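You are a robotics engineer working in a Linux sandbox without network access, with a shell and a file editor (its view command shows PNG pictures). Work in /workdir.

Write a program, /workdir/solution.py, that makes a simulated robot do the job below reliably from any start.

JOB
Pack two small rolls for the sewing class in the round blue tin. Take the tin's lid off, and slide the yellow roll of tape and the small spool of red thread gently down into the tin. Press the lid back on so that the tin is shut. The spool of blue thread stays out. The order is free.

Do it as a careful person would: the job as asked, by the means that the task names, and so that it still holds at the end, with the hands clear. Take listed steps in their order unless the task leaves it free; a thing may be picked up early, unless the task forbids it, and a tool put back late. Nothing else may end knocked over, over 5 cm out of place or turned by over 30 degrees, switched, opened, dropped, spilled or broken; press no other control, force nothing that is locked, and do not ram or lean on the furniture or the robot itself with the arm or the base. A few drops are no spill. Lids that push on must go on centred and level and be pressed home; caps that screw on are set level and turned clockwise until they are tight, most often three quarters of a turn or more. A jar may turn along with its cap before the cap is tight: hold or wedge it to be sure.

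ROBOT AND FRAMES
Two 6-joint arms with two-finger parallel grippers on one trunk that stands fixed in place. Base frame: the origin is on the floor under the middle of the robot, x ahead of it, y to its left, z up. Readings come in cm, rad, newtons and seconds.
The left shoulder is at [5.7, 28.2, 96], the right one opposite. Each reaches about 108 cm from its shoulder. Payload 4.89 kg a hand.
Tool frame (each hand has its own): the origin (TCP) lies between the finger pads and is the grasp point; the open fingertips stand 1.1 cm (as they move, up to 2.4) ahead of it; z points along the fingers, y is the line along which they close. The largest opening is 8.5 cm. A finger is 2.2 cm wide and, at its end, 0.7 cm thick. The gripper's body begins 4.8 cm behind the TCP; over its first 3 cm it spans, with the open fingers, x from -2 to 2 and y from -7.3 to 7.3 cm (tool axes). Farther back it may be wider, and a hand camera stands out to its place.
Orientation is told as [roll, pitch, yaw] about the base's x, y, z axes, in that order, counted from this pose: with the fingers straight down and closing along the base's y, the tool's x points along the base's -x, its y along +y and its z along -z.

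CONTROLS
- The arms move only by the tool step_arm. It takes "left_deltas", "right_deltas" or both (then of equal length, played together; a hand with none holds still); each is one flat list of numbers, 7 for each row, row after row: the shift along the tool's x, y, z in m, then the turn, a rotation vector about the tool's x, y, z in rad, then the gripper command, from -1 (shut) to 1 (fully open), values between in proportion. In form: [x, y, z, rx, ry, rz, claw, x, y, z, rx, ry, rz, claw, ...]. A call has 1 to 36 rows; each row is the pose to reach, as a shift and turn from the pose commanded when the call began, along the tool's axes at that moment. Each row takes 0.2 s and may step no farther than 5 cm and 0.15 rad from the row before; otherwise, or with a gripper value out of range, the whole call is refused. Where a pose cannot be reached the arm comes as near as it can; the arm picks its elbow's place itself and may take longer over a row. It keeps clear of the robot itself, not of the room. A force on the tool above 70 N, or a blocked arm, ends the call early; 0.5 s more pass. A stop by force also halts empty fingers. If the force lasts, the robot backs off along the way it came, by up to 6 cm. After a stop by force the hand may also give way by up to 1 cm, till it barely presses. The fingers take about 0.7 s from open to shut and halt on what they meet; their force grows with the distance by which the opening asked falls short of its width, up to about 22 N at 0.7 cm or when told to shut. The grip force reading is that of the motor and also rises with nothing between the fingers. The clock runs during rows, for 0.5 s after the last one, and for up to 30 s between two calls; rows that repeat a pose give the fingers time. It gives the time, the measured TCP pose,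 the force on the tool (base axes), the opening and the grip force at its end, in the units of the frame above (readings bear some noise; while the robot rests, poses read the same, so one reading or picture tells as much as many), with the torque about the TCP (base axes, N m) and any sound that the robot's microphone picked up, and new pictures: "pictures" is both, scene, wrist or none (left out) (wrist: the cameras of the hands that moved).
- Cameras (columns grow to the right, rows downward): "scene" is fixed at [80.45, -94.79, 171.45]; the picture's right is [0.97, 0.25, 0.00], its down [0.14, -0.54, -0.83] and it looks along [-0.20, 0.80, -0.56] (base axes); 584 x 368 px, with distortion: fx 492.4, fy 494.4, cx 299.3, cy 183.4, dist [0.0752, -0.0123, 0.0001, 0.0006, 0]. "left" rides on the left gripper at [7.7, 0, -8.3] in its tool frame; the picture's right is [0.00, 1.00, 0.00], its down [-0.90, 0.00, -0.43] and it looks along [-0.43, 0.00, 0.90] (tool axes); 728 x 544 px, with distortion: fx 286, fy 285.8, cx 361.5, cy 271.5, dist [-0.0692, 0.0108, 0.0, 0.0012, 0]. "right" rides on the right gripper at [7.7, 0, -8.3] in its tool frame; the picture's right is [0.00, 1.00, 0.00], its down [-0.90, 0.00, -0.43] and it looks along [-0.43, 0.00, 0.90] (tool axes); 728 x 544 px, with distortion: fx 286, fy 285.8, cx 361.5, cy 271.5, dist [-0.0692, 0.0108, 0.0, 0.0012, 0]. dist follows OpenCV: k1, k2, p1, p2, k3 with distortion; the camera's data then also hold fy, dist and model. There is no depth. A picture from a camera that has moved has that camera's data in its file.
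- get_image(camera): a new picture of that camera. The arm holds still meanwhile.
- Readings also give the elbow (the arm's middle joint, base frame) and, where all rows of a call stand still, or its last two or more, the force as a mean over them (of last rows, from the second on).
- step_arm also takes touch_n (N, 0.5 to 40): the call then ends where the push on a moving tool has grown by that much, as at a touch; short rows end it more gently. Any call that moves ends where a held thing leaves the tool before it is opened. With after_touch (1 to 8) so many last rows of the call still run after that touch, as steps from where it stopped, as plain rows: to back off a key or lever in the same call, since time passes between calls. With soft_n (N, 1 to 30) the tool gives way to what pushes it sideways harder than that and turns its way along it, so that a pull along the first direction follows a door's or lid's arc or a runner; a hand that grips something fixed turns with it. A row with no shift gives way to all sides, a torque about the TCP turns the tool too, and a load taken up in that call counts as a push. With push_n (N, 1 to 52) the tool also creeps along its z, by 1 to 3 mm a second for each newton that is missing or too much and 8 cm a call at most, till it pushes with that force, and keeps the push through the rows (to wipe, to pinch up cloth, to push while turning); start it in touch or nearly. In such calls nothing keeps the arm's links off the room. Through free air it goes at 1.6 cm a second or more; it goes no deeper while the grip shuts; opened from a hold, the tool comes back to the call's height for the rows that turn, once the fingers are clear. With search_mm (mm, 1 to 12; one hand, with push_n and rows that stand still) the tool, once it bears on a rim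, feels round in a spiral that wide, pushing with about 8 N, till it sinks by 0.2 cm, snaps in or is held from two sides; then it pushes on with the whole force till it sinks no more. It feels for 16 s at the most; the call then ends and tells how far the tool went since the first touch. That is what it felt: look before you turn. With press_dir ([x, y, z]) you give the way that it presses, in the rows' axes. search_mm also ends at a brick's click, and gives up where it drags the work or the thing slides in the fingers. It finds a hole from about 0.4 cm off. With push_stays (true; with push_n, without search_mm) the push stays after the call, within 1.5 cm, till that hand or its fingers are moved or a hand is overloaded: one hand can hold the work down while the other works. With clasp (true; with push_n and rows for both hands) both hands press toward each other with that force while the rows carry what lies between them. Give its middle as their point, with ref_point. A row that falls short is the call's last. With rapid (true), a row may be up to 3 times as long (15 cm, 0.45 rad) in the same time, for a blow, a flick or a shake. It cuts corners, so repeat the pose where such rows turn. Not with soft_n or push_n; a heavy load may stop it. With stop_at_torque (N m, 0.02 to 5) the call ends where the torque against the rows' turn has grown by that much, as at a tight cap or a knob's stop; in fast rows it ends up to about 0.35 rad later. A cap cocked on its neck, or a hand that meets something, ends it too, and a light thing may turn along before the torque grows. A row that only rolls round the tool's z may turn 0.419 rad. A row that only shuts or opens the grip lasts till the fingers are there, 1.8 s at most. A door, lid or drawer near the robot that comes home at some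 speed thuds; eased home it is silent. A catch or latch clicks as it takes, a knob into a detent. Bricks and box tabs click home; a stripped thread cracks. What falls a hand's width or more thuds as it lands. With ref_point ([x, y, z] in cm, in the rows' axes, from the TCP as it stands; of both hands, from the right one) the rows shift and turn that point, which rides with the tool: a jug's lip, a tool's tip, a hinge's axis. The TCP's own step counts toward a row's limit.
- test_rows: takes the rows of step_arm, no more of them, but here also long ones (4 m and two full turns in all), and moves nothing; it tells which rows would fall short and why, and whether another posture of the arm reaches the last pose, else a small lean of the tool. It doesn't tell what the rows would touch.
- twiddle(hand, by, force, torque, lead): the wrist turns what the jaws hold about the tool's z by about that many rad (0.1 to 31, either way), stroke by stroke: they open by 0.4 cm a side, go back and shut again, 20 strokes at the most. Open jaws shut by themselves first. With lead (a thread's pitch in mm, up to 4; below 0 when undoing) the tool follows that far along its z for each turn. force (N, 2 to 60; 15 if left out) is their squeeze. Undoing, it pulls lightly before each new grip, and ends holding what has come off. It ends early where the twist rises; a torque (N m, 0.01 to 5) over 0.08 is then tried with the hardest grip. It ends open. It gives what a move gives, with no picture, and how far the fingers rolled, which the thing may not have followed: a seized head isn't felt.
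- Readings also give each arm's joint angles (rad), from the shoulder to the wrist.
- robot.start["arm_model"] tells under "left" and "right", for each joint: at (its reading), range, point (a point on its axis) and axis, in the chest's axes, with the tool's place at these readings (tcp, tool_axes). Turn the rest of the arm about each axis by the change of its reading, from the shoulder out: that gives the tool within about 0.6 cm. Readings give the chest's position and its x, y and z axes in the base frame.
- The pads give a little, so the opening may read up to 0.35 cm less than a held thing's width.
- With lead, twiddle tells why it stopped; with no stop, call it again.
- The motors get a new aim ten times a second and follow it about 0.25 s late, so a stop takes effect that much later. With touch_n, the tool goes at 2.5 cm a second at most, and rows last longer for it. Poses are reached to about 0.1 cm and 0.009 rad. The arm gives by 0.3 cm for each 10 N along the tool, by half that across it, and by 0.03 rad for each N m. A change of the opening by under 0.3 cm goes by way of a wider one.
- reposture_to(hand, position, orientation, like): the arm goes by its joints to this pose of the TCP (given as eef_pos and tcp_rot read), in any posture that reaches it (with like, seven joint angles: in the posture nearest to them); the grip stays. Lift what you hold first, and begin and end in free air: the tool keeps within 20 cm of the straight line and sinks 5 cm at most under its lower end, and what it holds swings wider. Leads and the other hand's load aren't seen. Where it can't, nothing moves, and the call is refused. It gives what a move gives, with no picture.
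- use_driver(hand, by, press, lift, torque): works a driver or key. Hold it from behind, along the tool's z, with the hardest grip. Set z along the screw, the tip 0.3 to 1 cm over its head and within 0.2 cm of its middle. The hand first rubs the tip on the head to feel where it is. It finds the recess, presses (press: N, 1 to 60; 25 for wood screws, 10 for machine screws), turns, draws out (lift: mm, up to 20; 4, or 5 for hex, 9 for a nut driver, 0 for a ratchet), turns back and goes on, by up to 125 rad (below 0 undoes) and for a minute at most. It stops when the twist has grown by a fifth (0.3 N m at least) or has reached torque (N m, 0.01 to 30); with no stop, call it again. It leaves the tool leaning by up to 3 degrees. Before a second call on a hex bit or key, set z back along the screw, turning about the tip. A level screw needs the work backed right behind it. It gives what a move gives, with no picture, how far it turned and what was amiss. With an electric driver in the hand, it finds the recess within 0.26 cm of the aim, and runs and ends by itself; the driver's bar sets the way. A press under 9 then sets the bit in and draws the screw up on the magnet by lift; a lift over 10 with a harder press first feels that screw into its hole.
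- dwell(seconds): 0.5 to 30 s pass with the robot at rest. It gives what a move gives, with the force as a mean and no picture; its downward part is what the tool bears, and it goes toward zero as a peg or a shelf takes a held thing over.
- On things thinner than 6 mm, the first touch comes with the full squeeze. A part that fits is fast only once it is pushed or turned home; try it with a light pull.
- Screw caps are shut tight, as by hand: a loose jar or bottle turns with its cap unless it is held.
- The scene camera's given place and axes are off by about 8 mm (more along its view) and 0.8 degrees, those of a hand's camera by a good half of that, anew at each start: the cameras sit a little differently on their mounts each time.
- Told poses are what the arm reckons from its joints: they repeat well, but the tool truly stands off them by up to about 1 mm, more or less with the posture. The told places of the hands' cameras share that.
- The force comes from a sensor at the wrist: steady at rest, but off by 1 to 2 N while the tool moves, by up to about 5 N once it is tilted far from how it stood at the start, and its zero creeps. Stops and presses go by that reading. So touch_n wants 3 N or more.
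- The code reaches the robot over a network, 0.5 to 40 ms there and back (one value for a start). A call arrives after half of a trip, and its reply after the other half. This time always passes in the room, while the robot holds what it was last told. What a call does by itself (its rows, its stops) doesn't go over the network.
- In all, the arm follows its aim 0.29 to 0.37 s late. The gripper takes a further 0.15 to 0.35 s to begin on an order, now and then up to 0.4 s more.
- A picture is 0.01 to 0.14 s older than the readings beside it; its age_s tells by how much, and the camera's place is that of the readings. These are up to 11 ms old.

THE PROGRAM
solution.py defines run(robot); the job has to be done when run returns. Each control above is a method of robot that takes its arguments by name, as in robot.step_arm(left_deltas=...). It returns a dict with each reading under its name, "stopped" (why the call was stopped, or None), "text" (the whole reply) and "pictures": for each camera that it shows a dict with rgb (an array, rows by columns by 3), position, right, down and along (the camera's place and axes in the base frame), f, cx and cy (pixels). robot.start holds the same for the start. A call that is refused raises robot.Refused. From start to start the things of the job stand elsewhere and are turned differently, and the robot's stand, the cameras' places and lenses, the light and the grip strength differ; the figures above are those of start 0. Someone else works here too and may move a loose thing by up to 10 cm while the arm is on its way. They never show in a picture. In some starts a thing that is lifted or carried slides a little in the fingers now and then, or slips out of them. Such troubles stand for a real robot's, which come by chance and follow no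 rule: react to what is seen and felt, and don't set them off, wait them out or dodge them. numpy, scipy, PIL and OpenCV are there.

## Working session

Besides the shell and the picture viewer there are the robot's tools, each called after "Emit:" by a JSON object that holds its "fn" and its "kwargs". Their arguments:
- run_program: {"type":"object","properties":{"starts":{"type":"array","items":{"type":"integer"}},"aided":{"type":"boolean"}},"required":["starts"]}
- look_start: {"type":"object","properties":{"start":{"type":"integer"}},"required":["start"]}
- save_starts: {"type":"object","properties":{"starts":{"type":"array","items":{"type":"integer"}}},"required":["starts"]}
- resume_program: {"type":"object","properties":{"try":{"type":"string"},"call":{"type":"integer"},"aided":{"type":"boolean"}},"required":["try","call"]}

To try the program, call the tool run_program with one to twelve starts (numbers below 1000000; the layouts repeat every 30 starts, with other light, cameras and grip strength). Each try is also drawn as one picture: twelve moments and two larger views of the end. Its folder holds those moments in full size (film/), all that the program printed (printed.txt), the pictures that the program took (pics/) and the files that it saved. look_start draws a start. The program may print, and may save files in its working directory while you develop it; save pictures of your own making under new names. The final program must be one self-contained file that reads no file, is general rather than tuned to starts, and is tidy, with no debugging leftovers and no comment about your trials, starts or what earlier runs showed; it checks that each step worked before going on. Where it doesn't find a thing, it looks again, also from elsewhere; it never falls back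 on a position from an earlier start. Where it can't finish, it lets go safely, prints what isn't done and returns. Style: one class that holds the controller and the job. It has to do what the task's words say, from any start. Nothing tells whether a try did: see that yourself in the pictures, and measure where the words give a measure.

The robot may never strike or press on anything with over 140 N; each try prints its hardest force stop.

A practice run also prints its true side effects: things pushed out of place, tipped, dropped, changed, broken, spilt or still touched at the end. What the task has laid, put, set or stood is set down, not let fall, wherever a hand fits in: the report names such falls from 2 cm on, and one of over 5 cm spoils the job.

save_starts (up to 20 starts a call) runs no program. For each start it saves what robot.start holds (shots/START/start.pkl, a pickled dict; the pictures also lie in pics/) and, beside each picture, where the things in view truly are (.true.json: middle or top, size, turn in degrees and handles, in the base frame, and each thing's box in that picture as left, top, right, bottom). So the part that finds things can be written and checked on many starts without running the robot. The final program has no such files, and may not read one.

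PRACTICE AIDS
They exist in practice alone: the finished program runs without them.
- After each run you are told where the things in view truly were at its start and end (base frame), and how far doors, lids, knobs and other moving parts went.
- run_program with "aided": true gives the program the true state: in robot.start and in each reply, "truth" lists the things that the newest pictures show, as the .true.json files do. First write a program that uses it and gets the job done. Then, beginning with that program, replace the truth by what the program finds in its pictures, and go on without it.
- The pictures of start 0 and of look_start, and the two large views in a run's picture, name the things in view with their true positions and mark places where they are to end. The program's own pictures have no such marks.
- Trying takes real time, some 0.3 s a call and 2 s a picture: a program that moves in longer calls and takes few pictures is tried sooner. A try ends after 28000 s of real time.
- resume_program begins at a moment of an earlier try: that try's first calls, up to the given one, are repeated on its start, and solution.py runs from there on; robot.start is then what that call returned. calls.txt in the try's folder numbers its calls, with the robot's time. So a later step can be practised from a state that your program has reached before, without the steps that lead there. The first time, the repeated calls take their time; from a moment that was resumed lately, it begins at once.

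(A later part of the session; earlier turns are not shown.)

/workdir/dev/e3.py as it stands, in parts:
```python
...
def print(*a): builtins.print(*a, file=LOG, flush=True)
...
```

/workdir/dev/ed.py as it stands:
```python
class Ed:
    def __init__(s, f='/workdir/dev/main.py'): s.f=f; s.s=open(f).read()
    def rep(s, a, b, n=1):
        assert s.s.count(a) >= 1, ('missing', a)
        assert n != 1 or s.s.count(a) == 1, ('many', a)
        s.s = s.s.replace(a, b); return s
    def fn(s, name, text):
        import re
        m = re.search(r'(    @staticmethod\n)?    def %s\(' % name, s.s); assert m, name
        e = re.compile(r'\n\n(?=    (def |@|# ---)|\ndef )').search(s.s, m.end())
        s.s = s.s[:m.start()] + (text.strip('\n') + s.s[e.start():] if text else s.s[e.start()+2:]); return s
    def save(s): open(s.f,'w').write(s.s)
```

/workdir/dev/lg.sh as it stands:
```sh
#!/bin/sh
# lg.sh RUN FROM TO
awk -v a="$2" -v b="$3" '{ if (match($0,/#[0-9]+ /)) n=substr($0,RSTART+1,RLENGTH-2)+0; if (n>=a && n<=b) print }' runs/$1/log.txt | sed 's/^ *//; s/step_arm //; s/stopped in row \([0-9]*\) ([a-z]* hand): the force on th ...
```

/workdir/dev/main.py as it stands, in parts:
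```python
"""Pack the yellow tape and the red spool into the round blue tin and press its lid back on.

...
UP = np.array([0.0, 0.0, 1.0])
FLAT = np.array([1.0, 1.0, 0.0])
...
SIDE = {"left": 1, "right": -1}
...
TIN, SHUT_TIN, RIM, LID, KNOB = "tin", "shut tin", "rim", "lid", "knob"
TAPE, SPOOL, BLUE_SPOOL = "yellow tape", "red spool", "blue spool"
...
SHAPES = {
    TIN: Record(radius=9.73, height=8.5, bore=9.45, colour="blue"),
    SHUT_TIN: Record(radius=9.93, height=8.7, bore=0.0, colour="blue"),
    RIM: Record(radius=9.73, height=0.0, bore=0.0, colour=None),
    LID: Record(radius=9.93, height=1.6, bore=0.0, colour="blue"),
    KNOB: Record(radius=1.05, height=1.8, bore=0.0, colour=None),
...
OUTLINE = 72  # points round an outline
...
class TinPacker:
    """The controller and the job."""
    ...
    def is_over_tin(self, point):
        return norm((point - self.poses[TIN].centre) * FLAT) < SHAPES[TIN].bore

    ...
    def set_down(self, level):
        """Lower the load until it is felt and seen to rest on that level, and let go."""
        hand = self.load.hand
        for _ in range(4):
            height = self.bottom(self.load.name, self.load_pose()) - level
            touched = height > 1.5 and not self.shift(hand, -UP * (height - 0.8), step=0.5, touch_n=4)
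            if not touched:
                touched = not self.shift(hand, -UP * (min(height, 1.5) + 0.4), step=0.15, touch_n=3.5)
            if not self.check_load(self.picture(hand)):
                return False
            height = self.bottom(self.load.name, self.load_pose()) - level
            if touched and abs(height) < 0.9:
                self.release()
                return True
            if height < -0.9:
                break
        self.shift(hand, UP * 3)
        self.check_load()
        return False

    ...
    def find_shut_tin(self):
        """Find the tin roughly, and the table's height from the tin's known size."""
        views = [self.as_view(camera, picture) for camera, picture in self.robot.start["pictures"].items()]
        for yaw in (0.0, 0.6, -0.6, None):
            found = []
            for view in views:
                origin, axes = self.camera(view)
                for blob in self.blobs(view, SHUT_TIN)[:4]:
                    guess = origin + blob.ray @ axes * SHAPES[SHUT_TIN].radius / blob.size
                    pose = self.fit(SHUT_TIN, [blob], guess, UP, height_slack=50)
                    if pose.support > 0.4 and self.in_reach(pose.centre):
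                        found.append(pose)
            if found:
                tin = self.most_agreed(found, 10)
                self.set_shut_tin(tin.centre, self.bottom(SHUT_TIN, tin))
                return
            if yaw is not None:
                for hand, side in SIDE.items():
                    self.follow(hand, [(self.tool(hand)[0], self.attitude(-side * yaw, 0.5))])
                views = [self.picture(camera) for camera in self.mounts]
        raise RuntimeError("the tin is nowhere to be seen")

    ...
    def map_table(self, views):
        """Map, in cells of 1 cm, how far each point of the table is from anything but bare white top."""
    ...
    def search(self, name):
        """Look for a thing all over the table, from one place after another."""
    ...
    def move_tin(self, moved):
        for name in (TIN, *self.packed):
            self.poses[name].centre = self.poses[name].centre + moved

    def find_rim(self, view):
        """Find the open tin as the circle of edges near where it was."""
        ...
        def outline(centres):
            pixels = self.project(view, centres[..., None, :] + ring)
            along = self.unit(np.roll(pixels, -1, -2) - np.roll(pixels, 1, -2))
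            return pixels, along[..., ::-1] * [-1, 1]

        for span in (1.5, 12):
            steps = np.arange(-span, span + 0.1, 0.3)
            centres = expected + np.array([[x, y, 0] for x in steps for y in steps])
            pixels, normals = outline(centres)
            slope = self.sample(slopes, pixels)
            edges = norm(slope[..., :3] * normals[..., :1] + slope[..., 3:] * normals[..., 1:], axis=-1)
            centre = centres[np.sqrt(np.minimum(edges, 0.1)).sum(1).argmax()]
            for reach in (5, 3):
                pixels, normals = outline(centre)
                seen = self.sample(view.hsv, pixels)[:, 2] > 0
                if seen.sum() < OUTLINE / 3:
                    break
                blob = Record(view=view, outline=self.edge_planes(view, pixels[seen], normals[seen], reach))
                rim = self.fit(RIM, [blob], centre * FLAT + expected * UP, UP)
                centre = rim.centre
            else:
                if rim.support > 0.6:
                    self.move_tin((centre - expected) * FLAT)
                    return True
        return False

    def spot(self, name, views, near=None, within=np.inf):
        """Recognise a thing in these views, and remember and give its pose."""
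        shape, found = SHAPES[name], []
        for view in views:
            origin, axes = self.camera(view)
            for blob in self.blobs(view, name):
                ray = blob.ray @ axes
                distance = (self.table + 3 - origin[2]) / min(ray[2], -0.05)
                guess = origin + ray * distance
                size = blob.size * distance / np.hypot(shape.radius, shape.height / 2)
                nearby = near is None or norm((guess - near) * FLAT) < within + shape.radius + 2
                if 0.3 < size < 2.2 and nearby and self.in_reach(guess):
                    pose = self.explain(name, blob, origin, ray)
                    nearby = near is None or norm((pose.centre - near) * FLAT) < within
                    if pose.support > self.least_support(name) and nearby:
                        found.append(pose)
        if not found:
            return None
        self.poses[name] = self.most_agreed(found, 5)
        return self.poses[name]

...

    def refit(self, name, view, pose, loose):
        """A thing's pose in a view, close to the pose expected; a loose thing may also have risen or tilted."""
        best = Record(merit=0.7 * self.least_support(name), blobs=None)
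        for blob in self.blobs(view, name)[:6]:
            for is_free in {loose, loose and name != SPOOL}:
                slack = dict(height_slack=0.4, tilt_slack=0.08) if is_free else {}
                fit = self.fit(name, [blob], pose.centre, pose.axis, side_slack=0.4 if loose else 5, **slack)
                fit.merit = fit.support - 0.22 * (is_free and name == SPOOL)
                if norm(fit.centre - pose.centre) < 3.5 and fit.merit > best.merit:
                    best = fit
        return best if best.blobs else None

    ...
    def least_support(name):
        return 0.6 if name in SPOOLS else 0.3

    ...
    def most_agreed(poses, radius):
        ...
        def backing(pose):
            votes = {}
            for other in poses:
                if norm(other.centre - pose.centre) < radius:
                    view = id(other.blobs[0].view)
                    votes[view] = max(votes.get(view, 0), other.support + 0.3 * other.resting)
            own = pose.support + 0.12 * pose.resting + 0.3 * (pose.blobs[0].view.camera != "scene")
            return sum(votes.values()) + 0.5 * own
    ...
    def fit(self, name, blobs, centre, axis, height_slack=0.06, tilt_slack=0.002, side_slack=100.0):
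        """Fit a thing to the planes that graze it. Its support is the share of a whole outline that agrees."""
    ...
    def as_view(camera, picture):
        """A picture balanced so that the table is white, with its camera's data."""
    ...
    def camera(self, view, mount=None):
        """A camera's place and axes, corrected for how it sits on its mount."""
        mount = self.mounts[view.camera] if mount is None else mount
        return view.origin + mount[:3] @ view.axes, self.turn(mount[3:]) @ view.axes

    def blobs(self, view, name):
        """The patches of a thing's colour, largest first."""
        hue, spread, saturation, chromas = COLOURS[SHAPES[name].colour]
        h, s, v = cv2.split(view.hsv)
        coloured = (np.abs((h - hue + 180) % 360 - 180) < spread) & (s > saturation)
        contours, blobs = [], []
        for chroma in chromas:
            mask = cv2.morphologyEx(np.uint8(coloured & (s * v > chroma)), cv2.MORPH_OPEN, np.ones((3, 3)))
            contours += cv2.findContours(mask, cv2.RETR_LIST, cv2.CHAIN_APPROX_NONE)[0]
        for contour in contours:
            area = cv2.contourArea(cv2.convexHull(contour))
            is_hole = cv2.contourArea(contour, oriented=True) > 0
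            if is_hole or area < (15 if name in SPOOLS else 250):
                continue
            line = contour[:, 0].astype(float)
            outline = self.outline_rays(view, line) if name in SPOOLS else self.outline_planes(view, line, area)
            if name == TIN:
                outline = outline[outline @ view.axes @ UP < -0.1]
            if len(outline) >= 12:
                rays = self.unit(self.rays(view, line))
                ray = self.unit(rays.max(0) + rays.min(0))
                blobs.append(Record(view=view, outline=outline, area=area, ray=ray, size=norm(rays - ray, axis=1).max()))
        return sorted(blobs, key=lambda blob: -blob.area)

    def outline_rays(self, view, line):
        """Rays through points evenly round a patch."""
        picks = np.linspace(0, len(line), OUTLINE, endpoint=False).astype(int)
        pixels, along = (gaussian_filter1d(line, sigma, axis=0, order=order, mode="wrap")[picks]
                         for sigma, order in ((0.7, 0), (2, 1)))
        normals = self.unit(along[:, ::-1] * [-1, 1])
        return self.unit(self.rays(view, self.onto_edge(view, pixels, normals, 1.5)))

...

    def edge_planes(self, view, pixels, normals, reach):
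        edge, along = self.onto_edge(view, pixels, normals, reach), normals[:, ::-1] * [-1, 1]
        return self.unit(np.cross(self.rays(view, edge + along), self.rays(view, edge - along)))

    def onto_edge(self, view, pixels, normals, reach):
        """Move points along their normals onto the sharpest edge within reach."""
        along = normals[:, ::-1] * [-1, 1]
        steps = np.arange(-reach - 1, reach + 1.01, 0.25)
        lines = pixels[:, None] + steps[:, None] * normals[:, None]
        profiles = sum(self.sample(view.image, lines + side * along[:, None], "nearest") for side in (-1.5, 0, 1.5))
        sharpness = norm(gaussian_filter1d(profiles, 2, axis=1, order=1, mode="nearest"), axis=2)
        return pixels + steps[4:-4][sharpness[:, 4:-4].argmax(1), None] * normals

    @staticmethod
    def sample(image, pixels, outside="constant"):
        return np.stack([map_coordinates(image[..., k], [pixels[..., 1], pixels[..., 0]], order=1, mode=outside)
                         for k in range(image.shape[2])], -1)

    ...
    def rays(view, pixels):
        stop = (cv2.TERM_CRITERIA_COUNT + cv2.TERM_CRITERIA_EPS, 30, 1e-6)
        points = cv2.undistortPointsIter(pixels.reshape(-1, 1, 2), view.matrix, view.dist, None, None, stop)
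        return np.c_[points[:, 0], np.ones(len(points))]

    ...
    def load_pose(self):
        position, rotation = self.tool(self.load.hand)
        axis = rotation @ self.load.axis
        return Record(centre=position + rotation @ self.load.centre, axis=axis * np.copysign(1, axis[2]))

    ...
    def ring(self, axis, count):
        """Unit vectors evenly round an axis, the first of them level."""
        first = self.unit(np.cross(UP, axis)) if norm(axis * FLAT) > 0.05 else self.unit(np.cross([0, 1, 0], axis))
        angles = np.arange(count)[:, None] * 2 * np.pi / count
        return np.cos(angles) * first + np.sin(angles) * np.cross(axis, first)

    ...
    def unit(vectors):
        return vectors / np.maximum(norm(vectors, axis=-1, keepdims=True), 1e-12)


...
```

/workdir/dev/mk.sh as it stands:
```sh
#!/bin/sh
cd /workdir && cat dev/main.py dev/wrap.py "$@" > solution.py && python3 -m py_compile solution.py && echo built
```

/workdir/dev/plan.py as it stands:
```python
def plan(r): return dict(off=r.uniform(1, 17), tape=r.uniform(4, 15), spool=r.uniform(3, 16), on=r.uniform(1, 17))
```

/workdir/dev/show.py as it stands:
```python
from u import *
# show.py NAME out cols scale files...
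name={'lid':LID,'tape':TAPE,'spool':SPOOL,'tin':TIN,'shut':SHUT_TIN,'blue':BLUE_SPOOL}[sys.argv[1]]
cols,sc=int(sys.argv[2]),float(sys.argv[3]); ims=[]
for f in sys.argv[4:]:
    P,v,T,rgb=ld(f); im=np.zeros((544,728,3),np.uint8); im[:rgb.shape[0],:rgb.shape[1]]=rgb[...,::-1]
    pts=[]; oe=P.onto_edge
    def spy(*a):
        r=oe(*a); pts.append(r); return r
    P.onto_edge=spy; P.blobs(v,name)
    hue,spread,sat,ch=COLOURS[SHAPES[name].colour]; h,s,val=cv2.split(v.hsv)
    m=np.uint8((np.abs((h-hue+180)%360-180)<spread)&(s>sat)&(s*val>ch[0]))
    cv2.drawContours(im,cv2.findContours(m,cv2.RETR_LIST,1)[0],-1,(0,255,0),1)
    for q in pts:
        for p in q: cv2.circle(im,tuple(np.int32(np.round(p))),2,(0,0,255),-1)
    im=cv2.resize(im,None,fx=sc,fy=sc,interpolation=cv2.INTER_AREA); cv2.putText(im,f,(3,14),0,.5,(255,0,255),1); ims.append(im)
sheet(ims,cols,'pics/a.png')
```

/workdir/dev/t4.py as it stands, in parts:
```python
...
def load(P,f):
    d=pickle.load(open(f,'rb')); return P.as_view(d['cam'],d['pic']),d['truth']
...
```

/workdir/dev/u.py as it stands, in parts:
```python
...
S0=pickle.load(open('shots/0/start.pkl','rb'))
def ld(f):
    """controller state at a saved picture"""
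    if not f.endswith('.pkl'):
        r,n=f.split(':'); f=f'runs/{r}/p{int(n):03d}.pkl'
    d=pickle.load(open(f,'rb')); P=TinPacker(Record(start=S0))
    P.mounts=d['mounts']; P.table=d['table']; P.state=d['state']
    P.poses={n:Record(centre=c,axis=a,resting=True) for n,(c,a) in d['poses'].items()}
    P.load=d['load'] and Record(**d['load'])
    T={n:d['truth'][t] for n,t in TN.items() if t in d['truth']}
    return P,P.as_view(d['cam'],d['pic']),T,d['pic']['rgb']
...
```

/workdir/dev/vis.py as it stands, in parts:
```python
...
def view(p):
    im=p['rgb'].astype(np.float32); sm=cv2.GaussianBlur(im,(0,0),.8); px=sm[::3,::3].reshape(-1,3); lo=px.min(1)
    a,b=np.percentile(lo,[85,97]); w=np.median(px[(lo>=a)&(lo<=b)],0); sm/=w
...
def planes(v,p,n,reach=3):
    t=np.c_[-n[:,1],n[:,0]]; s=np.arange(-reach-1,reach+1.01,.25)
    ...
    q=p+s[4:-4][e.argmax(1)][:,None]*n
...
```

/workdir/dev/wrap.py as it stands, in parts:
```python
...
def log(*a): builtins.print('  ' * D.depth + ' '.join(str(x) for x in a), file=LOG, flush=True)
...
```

```bash
cd /workdir && dev/lg.sh 009_start17 84 111 | grep -E "spot|pic|search|locate|TRUE" | tr '\n' ';' | sed 's/yellow tape//g; s/rest False//g' | cut -c1-2200; echo; echo; dev/lg.sh 009_start18 132 147 | cut -c1-140; echo; dev/lg.sh 009_start3 128 134 | cut -c1-140 | grep -v "^#"
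```

```text
#85 pic right ;#86 pic scene ;spot() -> [ 79.51 -18.96 93.9 ] tilt 89.7 sup 0.58  ERR [-0.49 -0.06 -1.7 ] truetilt 90;locate();#88 pic right ;spot() -> None;search();#89 pic scene ;#90 pic left ;#91 pic right ;spot() -> [ 79.72 -18.9 94.24] tilt 89.7 sup 0.66  ERR [-0.28 -0. -1.36] truetilt 90;search() -> True;#93 pic right ;spot() -> None;#95 pic right ;spot() -> [ 80. -18.87 95.22] tilt 89.7 sup 0.50  ERR [ 0. 0.03 -0.38] truetilt 90;#97 pic right ;spot() -> None;#99 pic right ;spot() -> [ 80.02 -18.9 95.23] tilt 89.9 sup 0.36  ERR [ 0.02 -0. -0.37] truetilt 90;#101 pic right ;spot() -> None;search();#102 pic scene ;#103 pic left ;#104 pic right ;spot() -> [ 79.6 -18.93 94.1 ] tilt 89.7 sup 0.65  ERR [-0.4 -0.03 -1.5 ] truetilt 90;search() -> True;#106 pic right ;spot() -> None;#108 pic right ;spot() -> [ 79.98 -18.86 95.22] tilt 89.8 sup 0.38  ERR [-0.02 0.04 -0.38] truetilt 90;#110 pic right ;spot() -> None;


#132 l 4 t 177.1 [79.04, 1.29, 103.93] [-0.01 -0.3 -0.51] F [0.3, -0.4, -0.3] w 8.5 
#133 pic left 
spot(red spool) -> [78.77 0.55 92.5 ] tilt 0.0 sup 0.70 rest True ERR [ 0.17 -0.15 -0.2 ] truetilt 0
locate(red spool) -> [78.77 0.55 92.5 ] tilt 0.0 sup 0.70 rest True ERR [ 0.17 -0.15 -0.2 ] truetilt 0
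plan_grasp(red spool) -> [78.72 0.35 93.88] z [ 0.04 0.14 -0.99] y [-0.97 0.26 -0. ] cost 3.86
pick(red spool)
plan_grasp(red spool) -> [78.72 0.35 93.88] z [ 0.04 0.14 -0.99] y [-0.97 0.26 -0. ] cost 3.86
#134 l 19 t 182.6 [78.5, -0.48, 99.23] [ 0. -0.15 1.31] F [0.1, -0.6, 0.0] w 4.25 cpu 1.1
#135 pic left 
refit(red spool) -> [78.76 0.71 92.52] tilt 0.0 sup 0.83 rest True ERR [ 0.16 0.01 -0.18] truetilt 0
#136 l 13 t 186.0 [78.78, 0.57, 93.94] [ 0. -0.15 1.31] F [-0.1, -0.1, 0.2] w 4.25 
#137 pic left 
refit(red spool) -> [78.74 0.73 92.6 ] tilt 0.0 sup 0.67 rest True ERR [ 0.14 0.03 -0.1 ] truetilt 0
#138 l 2 t 187.7 [78.78, 0.57, 93.95] [ 0. -0.15 1.31] F [-0.1, -0.3, 0.2] w 2.81 
TRUE red spool [78.8, 0.6, 92.7] 0
#139 l 5 t 189.3 [78.7, 0.53, 96.32] [ 0. -0.15 1.31] F [0.2, -0.2, -0.6] w 2.81 
TRUE red spool [78.7, 0.6, 95.1] 0
#140 pic left 
refit(red spool) -> [78.57 -0.36 95.99] tilt 5.0 sup 0.84 rest False ERR [-0.13 -0.96 0.89] truetilt 0
pick(red spool) -> True
lower_into_tin()
#141 pic right 
track_tin(right) -> 0.24
tin ERR [ 0.12 0.11 -0.15]
carry(None, 11.00)
carry() -> False
lower_into_tin() -> False
lay_on_table()
free_place(red spool) -> [70. 14. 89.8]
carry([70. 14. 89.8], 3)
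#142 l 12 t 192.6 [70.16, 14.88, 95.33] [-0.01 -0.06 1.31] F [0.2, -0.6, -0.5] w 2.81 
TRUE red spool [70.2, 14.9, 94.1] 5
carry() -> True
#143 pic left 
refit(red spool) -> [70. 14.03 95.06] tilt 0.4 sup 0.72 rest True ERR [-0.2 -0.87 0.96] truetilt 5
set_down(89.80)
#144 l 6 t 194.4 [70.15, 14.89, 93.67] [-0.01 -0.06 1.31] F [-0.2, -0.5, 1.3] w 2.81 TOUCHh 
TRUE red spool [70.1, 14.9, 92.4] 5
#145 pic left 
refit(red spool) -> [70.02 14.05 93.38] tilt 0.5 sup 0.72 rest True ERR [-0.08 -0.85 0.98] truetilt 5
#146 l 13 t 195.7 [70.15, 14.89, 93.67] [-0.01 -0.06 1.31] F [0.5, -0.6, 0.8] w 2.81 TOUCHh 
#147 pic left 
refit(red spool) -> [69.99 14.07 93.37] tilt 0.4 sup 0.73 rest True ERR [-0.11 -0.83 0.97] truetilt 5

spot(red spool) -> [77.65 1.09 91.69] tilt 90.0 sup 0.93 rest True ERR [ 0.05 -0.11 -0.11] truetilt 90
carry() -> False
lower_into_tin() -> False
locate(red spool)
spot(red spool) -> [77.46 1.21 92.32] tilt 87.6 sup 0.98 rest False ERR [-0.14 0.01 0.52] truetilt 90
spot(red spool) -> [77.82 1.17 91.72] tilt 90.0 sup 0.64 rest True ERR [ 0.22 -0.03 -0.08] truetilt 90
locate(red spool) -> [77.82 1.17 91.72] tilt 90.0 sup 0.64 rest True ERR [ 0.22 -0.03 -0.08] truetilt 90
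plan_grasp(red spool) -> None
find_open_tin(right)
```

```bash
cd /workdir && python3 dev/show.py tape 3 0.55 009_start17:{85,88,93,95,99,86} && cp pics/a.png pics/b.png && python3 dev/show.py spool 3 0.55 009_start18:140 009_start3:{131,133} && python3 -c "
import cv2,numpy as np
cv2.imwrite('pics/a.png',np.vstack([cv2.imread('pics/b.png'),cv2.imread('pics/a.png')]))"
```

```text
(no output)
```

View /workdir/pics/a.png

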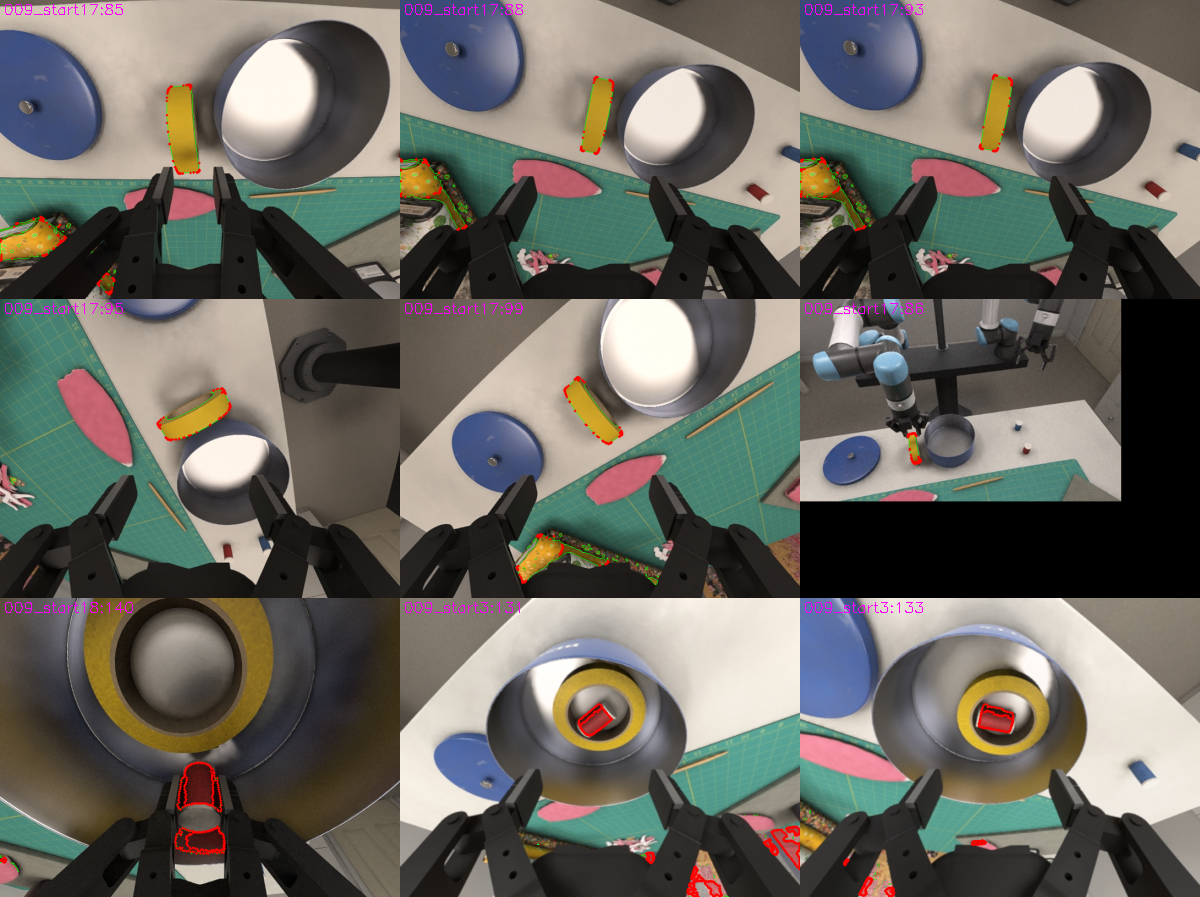

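```bash
cd /workdir/dev && python3 - <<'EOF'
from ed import Ed
e=Ed()
e.fn('refit','''
    def refit(self, name, view, pose, loose, side_slack):
        """A thing's pose in a view, close to the pose expected; a loose thing may also have sunk or tilted."""
        slack = dict(height_slack=0.4, tilt_slack=0.08) if loose else {}
        fits = [self.fit(name, [blob], pose.centre, pose.axis, side_slack=side_slack, **slack)
                for blob in self.blobs(view, name)[:8]]
        fits = [fit for fit in fits if norm(fit.centre - pose.centre) < 3.5
                and fit.support > 0.7 * self.least_support(name)]
        return max(fits, key=lambda fit: fit.support, default=None)
''')
e.rep("before, loose=not before.resting)","before, loose=not before.resting, side_slack=2)")
e.rep('''        pose = view and self.refit(load.name, view, self.load_pose(), loose=True)
''','''        # The pads mirror the spool's thread, which would make it seem nearer to the camera.
        side_slack = 0.02 if load.name == SPOOL else 0.4
        pose = view and self.refit(load.name, view, self.load_pose(), loose=True, side_slack=side_slack)
''')
e.rep("        if name == SPOOL:\n            stances +=","        if name in (TAPE, SPOOL):\n            stances +=")
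e.rep("((deepest, 2.6), (deepest, 1.4), (deepest - 0.8, 1.4))","((deepest, 2.6), (deepest, 1.4), (deepest - 0.7, 0.8))")
e.save()
EOF
cd ..; cat > dev/t7.py <<'EOF'
from u import *
for n in (85,88,93,95,97,99,86,90):
    P,v,T,rgb=ld(f'009_start17:{n}'); c=np.array(T[TAPE]['centre'])
    B=[b for b in P.blobs(v,TAPE) if norm(b.ray@v.axes-P.unit(c-v.origin))<.15]
    F=[P.fit(TAPE,[b],c,np.array([0,1.,0])) for b in B]
    p=P.spot(TAPE,[v],c,20)
    print(n,[(len(b.outline),round(f.support,2),f.centre-c) for b,f in zip(B,F)],p and (p.centre-c,round(p.support,2),p.resting))
E=[]
for f in sorted(glob.glob('runs/00[89]*/p*.pkl')):
    d=pickle.load(open(f,'rb'))
    if d['load'] and d['load']['name']==SPOOL and d['cam']==d['load']['hand']:
        P,v,T,rgb=ld(f); c=np.array(T[SPOOL]['centre']); pose=P.load_pose(); pose.centre=c+[0,0,.5]
        p=P.refit(SPOOL,v,pose,True,.02)
        if p: E.append([*(p.centre-c),np.degrees(np.arccos(p.axis[2]))-min(T[SPOOL]['tilt'],180-T[SPOOL]['tilt']),p.support])
        else: print(f,None)
print(len(E),np.percentile(E,[0,10,50,90,100],axis=0))
EOF
python3 dev/t7.py
```

```text
85 [(20, np.float64(0.23), array([-0.  ,  0.06, -0.02])), (19, np.float64(0.24), array([-0.15,  0.06, -0.02]))] None
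88 [(20, np.float64(0.26), array([-0.05, -0.02, -0.02])), (13, np.float64(0.17), array([-0.04, -0.02, -0.01]))] None
93 [(14, np.float64(0.18), array([-0.06,  0.01, -0.01])), (17, np.float64(0.22), array([-0.01,  0.04, -0.01]))] None
95 [(37, np.float64(0.46), array([ 0.  , -0.03, -0.04])), (28, np.float64(0.36), array([ 0.01, -0.09, -0.02]))] (array([-0.  ,  0.01, -0.25]), np.float64(0.49), np.True_)
97 [(15, np.float64(0.19), array([ 0.01, -0.01, -0.01])), (18, np.float64(0.21), array([-0.04,  0.  , -0.02]))] None
99 [(26, np.float64(0.34), array([-0.01,  0.06, -0.02])), (19, np.float64(0.25), array([-0.07,  0.09, -0.01]))] (array([ 0.  ,  0.02, -0.24]), np.float64(0.35), np.True_)
86 [(43, np.float64(0.56), array([ 0.52,  0.16, -0.01])), (44, np.float64(0.41), array([ 0.51,  0.3 , -0.01]))] (array([ 0.38,  0.13, -0.24]), np.float64(0.57), np.True_)
90 [] None
runs/008_start1/p082.pkl None
77 [[-0.02 -0.02 -0.26 -2.88  0.42]
 [-0.01 -0.02 -0.19 -1.52  0.61]
 [ 0.   -0.01 -0.02  1.7   0.76]
 [ 0.03  0.01  0.99  8.11  0.83]
 [ 0.05  0.03  3.07 26.05  0.96]]
```

```bash
cd /workdir/dev && python3 - <<'EOF'
from ed import Ed
e=Ed()
e.fn('refit','''
    def refit(self, name, view, pose, loose):
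        """A thing's pose in a view, close to the pose expected; a loose thing may also have sunk or tilted."""
        slack = dict(height_slack=0.4, tilt_slack=0.08, side_slack=0.4) if loose else {}
        fits = [self.fit(name, [blob], pose.centre, pose.axis, **slack) for blob in self.blobs(view, name)[:8]]
        fits = [fit for fit in fits if norm(fit.centre - pose.centre) < 3.5
                and fit.support > 0.7 * self.least_support(name)]
        return max(fits, key=lambda fit: fit.support, default=None)
''')
e.rep("before, loose=not before.resting, side_slack=2)","before, loose=not before.resting)")
e.rep('''        # The pads mirror the spool's thread, which would make it seem nearer to the camera.
        side_slack = 0.02 if load.name == SPOOL else 0.4
        pose = view and self.refit(load.name, view, self.load_pose(), loose=True, side_slack=side_slack)
''','''        # The pads mirror a spool's thread, so a held spool is placed by touch alone.
        pose = view and load.name != SPOOL and self.refit(load.name, view, self.load_pose(), loose=True)
''')
e.rep("if touched and abs(height) < 0.9:","if touched and -0.9 < height < (2.0 if self.load.name == SPOOL else 0.9):")
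e.rep("self.outline_planes(view, line, area)","self.outline_planes(view, line, area, name)")
e.fn('outline_planes','''
    def outline_planes(self, view, line, area, name):
        """Planes that graze a round patch. A corner is where something hides it, unless it is seen edge on."""
        normals = self.ring(UP, OUTLINE)[:, :2]
        line = gaussian_filter1d(line, 2, axis=0, mode="wrap")
        pixels = line[(line @ normals.T).argmax(0)] + 0.5 * normals
        valid = ((pixels > 2) & (pixels < np.array(view.image.shape[1::-1]) - 3)).all(1)
        widths = np.ptp(line @ normals.T, axis=0)
        if name != TAPE or widths.max() < 2.2 * widths.min():
            strides = [norm(pixels - np.roll(pixels, step, 0), axis=1) for step in (-2, 2)]
            valid &= np.minimum(*strides) > 0.04 * np.sqrt(area / np.pi)
        return self.edge_planes(view, pixels, normals, 2.5)[valid]
''')
e.save()
EOF
cd ..; sed -i '/^E=\[\]/,$d' dev/t7.py; python3 dev/t7.py | sed 's/np.float64//g; s/array//g'
cat > dev/t8.py <<'EOF'
# blind recognition in every saved picture: false positives and misses
from u import *
from multiprocessing import Pool
def one(f):
    P,v,T,rgb=ld(f); out=[]
    if not all(np.any(P.mounts[h]) for h in SIDE): return out
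    for n in (TAPE,SPOOL,LID):
        if P.load and P.load.name==n or n not in T: continue
        p=P.spot(n,[v]); c=np.array(T[n]['centre'])
        if p: out.append((f,v.camera,n,norm(p.centre-c),p.support,p.resting,np.round(p.centre-P.poses[TIN].centre*FLAT),round(np.degrees(np.arccos(p.axis[2]))),T[n]['tilt']))
    return out
if __name__=='__main__':
    F=sorted(sum((glob.glob(f'runs/{a}/p*.pkl') for a in sys.argv[2:]),[]))[::int(sys.argv[1])]
    R=sum(Pool().map(one,F,4),[]); print(len(F),len(R))
    pickle.dump(R,open('/tmp/R.pkl','wb'))
    for n in (TAPE,SPOOL,LID):
        good=[r[4] for r in R if r[2]==n and r[3]<5]; bad=[r for r in R if r[2]==n and r[3]>=5]
        print(n,len(good),np.percentile(good,[2,10,25,50]),'bad',len(bad))
        for r in sorted(bad,key=lambda r:-r[4])[:12]: print('  ',r[0][5:-4],r[1],f'{r[3]:.0f} sup {r[4]:.2f}',*r[5:])
EOF
nproc; time OMP_NUM_THREADS=1 python3 dev/t8.py 3 '008*' '009*'
```

```text
85 [(72, (0.86), ([ 0.01, -0.02, -0.17])), (72, (0.83), ([ 0.02, -0.03, -0.17]))] (([ 0.04, -0.04, -0.32]), (0.96), np.True_)
88 [(72, (0.81), ([-0.01,  0.03, -0.12])), (72, (0.81), ([-0.01,  0.03, -0.12]))] (([ 0.01,  0.04, -0.33]), (0.93), np.True_)
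93 [(72, (0.83), ([-0.03,  0.06, -0.12])), (72, (0.82), ([-0.02,  0.07, -0.12]))] (([-0.01,  0.07, -0.33]), (0.94), np.True_)
95 [(72, (0.9), ([-0.03, -0.02, -0.11])), (72, (0.57), ([-0.13, -0.01, -0.07]))] (([-0.02,  0.02, -0.28]), (0.97), np.True_)
97 [(72, (0.79), ([-0.01,  0.02, -0.11])), (72, (0.79), ([-0.  ,  0.02, -0.11]))] (([ 0.01,  0.03, -0.33]), (0.92), np.True_)
99 [(72, (0.89), ([-0.01,  0.03, -0.11])), (72, (0.66), ([-0.09,  0.02, -0.09]))] (([ 0.01,  0.  , -0.3 ]), (0.97), np.True_)
86 [(72, (0.89), ([ 0.58,  0.21, -0.01])), (72, (0.63), ([ 0.54,  0.26, -0.01]))] (([ 0.43,  0.18, -0.25]), (0.9), np.True_)
90 [] None
2
411 547
yellow tape 154 [0.32 0.43 0.53 0.79] bad 52
   009_start11/p206 right 25 sup 0.66 True [ 6. 22. 91.] 0 180
   008_start13/p110 right 54 sup 0.56 False [ 30. -42.  95.] 23 0
   009_start11/p182 right 54 sup 0.53 False [ 24. -51.  94.] 28 180
   009_start6/p176 right 53 sup 0.52 False [ 24. -49.  94.] 24 0
   008_start5/p107 left 88 sup 0.46 True [-14. -85.  95.] 90 0
   009_start6/p171 left 82 sup 0.46 True [-16. -82.  95.] 90 0
   009_start6/p206 left 82 sup 0.45 True [-15. -82.  95.] 90 0
   009_start12/p223 left 81 sup 0.45 True [-15. -82.  95.] 90 0
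   008_start14/p068 left 23 sup 0.45 True [ 12. -17.  91.] 0 0
   008_start13/p105 left 87 sup 0.45 True [-15. -83.  95.] 90 0
   009_start7/p165 left 85 sup 0.45 True [-15. -81.  95.] 90 0
   009_start17/p066 left 67 sup 0.44 True [-15. -83.  95.] 90 0
red spool 136 [0.65 0.77 0.9  0.97] bad 9
   008_start10/p099 right 36 sup 0.80 True [ 17. -29.  91.] 90 0
   009_start16/p096 right 54 sup 0.76 True [ 21. -12.  91.] 90 0
   009_start11/p182 right 31 sup 0.74 True [ 19. -27.  91.] 90 0
   009_start11/p055 right 61 sup 0.73 True [ 19. -28.  91.] 90 0
   008_start8/p116 right 36 sup 0.72 True [ 18. -28.  91.] 90 0
   009_start6/p183 right 31 sup 0.72 True [ 19. -27.  91.] 90 90
   009_start16/p168 right 31 sup 0.71 True [ 17. -29.  91.] 90 90
   009_start3/p075 right 61 sup 0.69 True [ 16. -29.  91.] 90 0
   008_start3/p110 right 61 sup 0.62 True [ 16. -30.  91.] 90 0
lid 175 [0.33 0.4  0.54 0.79] bad 21
   009_start7/p188 scene 13 sup 0.73 False [  9.  -2. 108.] 67 10
   009_start6/p023 scene 5 sup 0.61 False [  4.   3. 100.] 16 0
   009_start12/p156 right 58 sup 0.46 True [ 0.  0. 91.] 0 0
   008_start0/p022 right 8 sup 0.42 True [ 0.  0. 91.] 0 0
   008_start3/p132 right 65 sup 0.42 True [ 0.  0. 91.] 0 0
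   009_start11/p107 right 54 sup 0.41 True [-0.  0. 91.] 0 0
   009_start17/p022 right 8 sup 0.39 True [ 0.  0. 90.] 0 0
   009_start12/p211 scene 11 sup 0.39 True [ 1.  0. 91.] 0 11
   009_start11/p042 scene 10 sup 0.39 True [-0. -1. 91.] 0 11
   009_start18/p063 left 25 sup 0.39 True [-0. -0. 91.] 0 0
   008_start9/p087 left 23 sup 0.36 True [-0. -0. 91.] 0 0
   008_start9/p054 left 23 sup 0.36 True [-0. -0. 91.] 0 0
real	0m53.270s
user	1m41.284s
sys	0m1.252s
```

```bash
cd /workdir && python3 dev/show.py tape 3 0.55 009_start11:206 008_start14:68 008_start13:110 && cp pics/a.png pics/b.png && python3 dev/show.py spool 3 0.55 008_start10:99 009_start16:96 009_start11:182 && python3 -c "
import cv2,numpy as np
cv2.imwrite('pics/a.png',np.vstack([cv2.imread('pics/b.png'),cv2.imread('pics/a.png')]))"
```

```text
(no output)
```

View /workdir/pics/a.png

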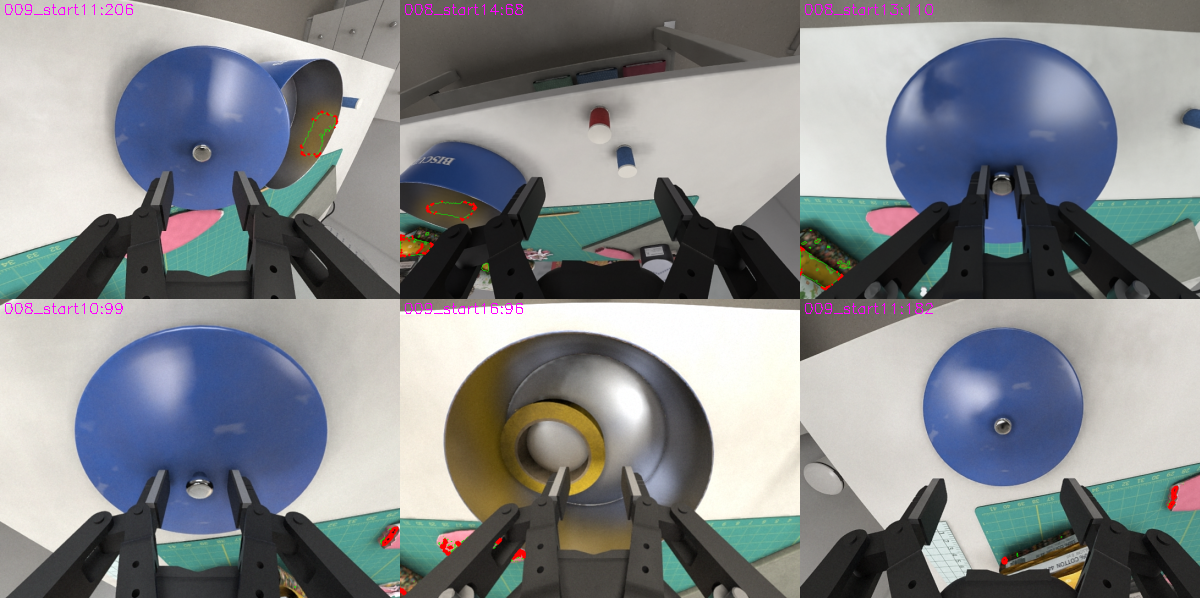

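```bash
cd /workdir/dev && python3 - <<'EOF'
from ed import Ed
e=Ed()
e.fn('onto_edge','''
    def onto_edge(self, view, pixels, normals, reach):
        """Move points along their normals onto the sharpest edge within reach, and tell which have found one."""
        along = normals[:, ::-1] * [-1, 1]
        steps = np.arange(-reach - 1, reach + 1.01, 0.25)
        lines = pixels[:, None] + steps[:, None] * normals[:, None]
        profiles = sum(self.sample(view.image, lines + side * along[:, None], "nearest") for side in (-1.5, 0, 1.5))
        slopes = 4 * norm(gaussian_filter1d(profiles, 2, axis=1, order=1, mode="nearest"), axis=2)[:, 4:-4]
        inside = ((pixels > 2) & (pixels < np.array(view.image.shape[1::-1]) - 3)).all(1)
        sharp = slopes.max(1) > 0.06 * norm(profiles.mean(1), axis=1)
        return pixels + steps[4:-4][slopes.argmax(1), None] * normals, inside & sharp
''')
e.fn('edge_planes','''
    def edge_planes(self, view, pixels, normals, reach):
        edge, found = self.onto_edge(view, pixels, normals, reach)
        along = normals[:, ::-1] * [-1, 1]
        return self.unit(np.cross(self.rays(view, edge + along), self.rays(view, edge - along))), found
''')
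e.rep('''        return self.unit(self.rays(view, self.onto_edge(view, pixels, normals, 1.5)))''','''        edge, found = self.onto_edge(view, pixels, normals, 1.5)
        return self.unit(self.rays(view, edge))[found]''')
e.rep('''        valid = ((pixels > 2) & (pixels < np.array(view.image.shape[1::-1]) - 3)).all(1)
        widths''','''        planes, valid = self.edge_planes(view, pixels, normals, 2.5)
        widths''').rep("return self.edge_planes(view, pixels, normals, 2.5)[valid]","return planes[valid]")
e.rep('''                pixels, normals = outline(centre)
                seen = self.sample(view.hsv, pixels)[:, 2] > 0
                if seen.sum() < OUTLINE / 3:
                    break
                blob = Record(view=view, outline=self.edge_planes(view, pixels[seen], normals[seen], reach))
                rim = self.fit(RIM, [blob], centre * FLAT + expected * UP, UP)
                centre = rim.centre
            else:
                if rim.support > 0.6:
                    self.move_tin((centre - expected) * FLAT)
                    return True
''','''                planes, found = self.edge_planes(view, *outline(centre), reach)
                rim = self.fit(RIM, [Record(view=view, outline=planes[found])], centre * FLAT + expected * UP, UP)
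                centre = rim.centre
            if rim.support > 0.55:
                self.move_tin((centre - expected) * FLAT)
                return True
''')
e.rep('''                    if pose.support > self.least_support(name) and nearby:
''','''                    if nearby and self.is_credible(name, pose):
''')
e.fn('in_reach','''
    def is_credible(self, name, pose):
        """A sighting must be clear, all the more so among the clutter, and must not be the tin's foot."""
        if self.is_over_tin(pose.centre):
            return pose.support > self.least_support(name) and (name != LID or pose.centre[2] > self.table + 5)
        among_clutter = norm((self.bare.cells[self.bare.room > 2] - pose.centre) * FLAT, axis=1).min() > 10
        return pose.support > (0.8 if among_clutter else self.least_support(name))

    def in_reach(self, point):
        return any(norm(point - arm.base) < 1.25 * arm.length for arm in self.arms.values())
''')
e.rep("votes[view] = max(votes.get(view, 0), other.support + 0.3 * other.resting)","votes[view] = max(votes.get(view, 0), (other.support + 0.15 * other.resting) ** 3)")
e.save()
w=Ed('/workdir/dev/u.py')
w.rep("    T={n:","""    run=f.rsplit('/',1)[0]
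    if run not in BARE:
        V=[pickle.load(open(g,'rb')) for g in sorted(glob.glob(run+'/p*.pkl'))[:11]]
        Q=TinPacker(Record(start=S0)); Q.mounts=V[10]['mounts']; Q.table=V[10]['table']; Q.map_table([Q.as_view(x['cam'],x['pic']) for x in (V[4],V[9])]); BARE[run]=Q.bare
    P.bare=BARE[run]
    T={n:""").rep("def ld(f):","BARE={}\ndef ld(f):").save()
EOF
cd ..; sed -i 's/\[:12\]/[:6]/' dev/t8.py; time OMP_NUM_THREADS=1 python3 dev/t8.py 3 '008*' '009*'
cat > dev/t9.py <<'EOF'
from u import *
E=[]
for run in sorted(glob.glob('runs/00[89]*')):
    n=None
    for l in open(run+'/log.txt'):
        m=re.search(r'#(\d+) pic',l)
        if m: n=m.group(1)
        if 'find_rim' in l:
            P,v,T,rgb=ld(run[5:]+':'+n); S=[]; f=P.fit
            def spy(*a,**k):
                r=f(*a,**k); S.append(r.support); return r
            P.fit=spy; ok=P.find_rim(v); e=norm((P.poses[TIN].centre-T[TIN]['centre'])[:2]); s=S[-1]
            P.poses[TIN].centre=P.poses[TIN].centre+[3,-5,0]; ok2=P.find_rim(v); e2=norm((P.poses[TIN].centre-T[TIN]['centre'])[:2])
            E.append([s,e,S[-3],e2])
            if not ok or e>.3 or not ok2 or e2>.3: print(run,n,ok,ok2,np.array(E[-1]))
print(len(E),np.percentile(E,[0,10,50,90,100],axis=0))
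EOF
python3 dev/t9.py
```

```text
411 517
yellow tape 154 [0.32 0.44 0.53 0.79] bad 44
   009_start7/p194 right 7 sup 0.51 False [-1.  7. 96.] 36 0
   008_start5/p107 left 88 sup 0.46 True [-14. -85.  95.] 90 0
   009_start6/p171 left 82 sup 0.46 True [-16. -82.  95.] 90 0
   009_start6/p206 left 82 sup 0.45 True [-15. -82.  95.] 90 0
   009_start12/p223 left 81 sup 0.45 True [-15. -82.  95.] 90 0
   008_start13/p105 left 87 sup 0.45 True [-15. -83.  95.] 90 0
red spool 134 [0.65 0.78 0.9  0.97] bad 7
   008_start10/p099 right 36 sup 0.80 True [ 17. -29.  91.] 90 0
   009_start11/p182 right 31 sup 0.74 True [ 19. -27.  91.] 90 0
   009_start11/p055 right 61 sup 0.73 True [ 19. -28.  91.] 90 0
   009_start6/p183 right 31 sup 0.71 True [ 19. -27.  91.] 90 90
   009_start16/p168 right 31 sup 0.70 True [ 17. -29.  91.] 90 90
   009_start3/p075 right 61 sup 0.68 True [ 16. -29.  91.] 90 0
lid 176 [0.33 0.38 0.54 0.77] bad 2
   009_start7/p188 scene 13 sup 0.73 False [  9.  -2. 108.] 67 10
   009_start6/p023 scene 5 sup 0.61 False [  4.   3. 100.] 16 0
runs/008_start14 57 False False [0.54 0.03 0.16 5.86]
66 [[0.54 0.02 0.06 0.02]
 [0.6  0.04 0.12 0.05]
 [0.87 0.09 0.17 0.09]
 [0.96 0.16 0.22 0.17]
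 [0.98 0.25 0.38 5.86]]
real	0m47.570s
user	1m32.007s
sys	0m0.828s
```

```bash
cd /workdir/dev && python3 - <<'EOF'
from ed import Ed
e=Ed()
e.rep("rim.support > 0.55","rim.support > 0.46")
e.fn('is_credible','''
    def is_credible(self, name, pose):
        """A sighting must be clear, all the more so on edge or among the clutter, and must not be the tin's foot."""
        least = self.least_support(name) if pose.axis[2] > 0.5 else 0.6
        if self.is_over_tin(pose.centre):
            return pose.support > least and (name != LID or pose.centre[2] > self.table + 5)
        to_bare = norm((self.bare.cells[self.bare.room > 2] - pose.centre) * FLAT, axis=1).min()
        return pose.support > (least if to_bare < SHAPES[name].radius + 3.5 else 0.8)
''')
e.save()
EOF
cd ..; rm -f runs/007*/p*.pkl; dev/mk.sh dev/inj.py dev/plan.py
```

```text
built
```

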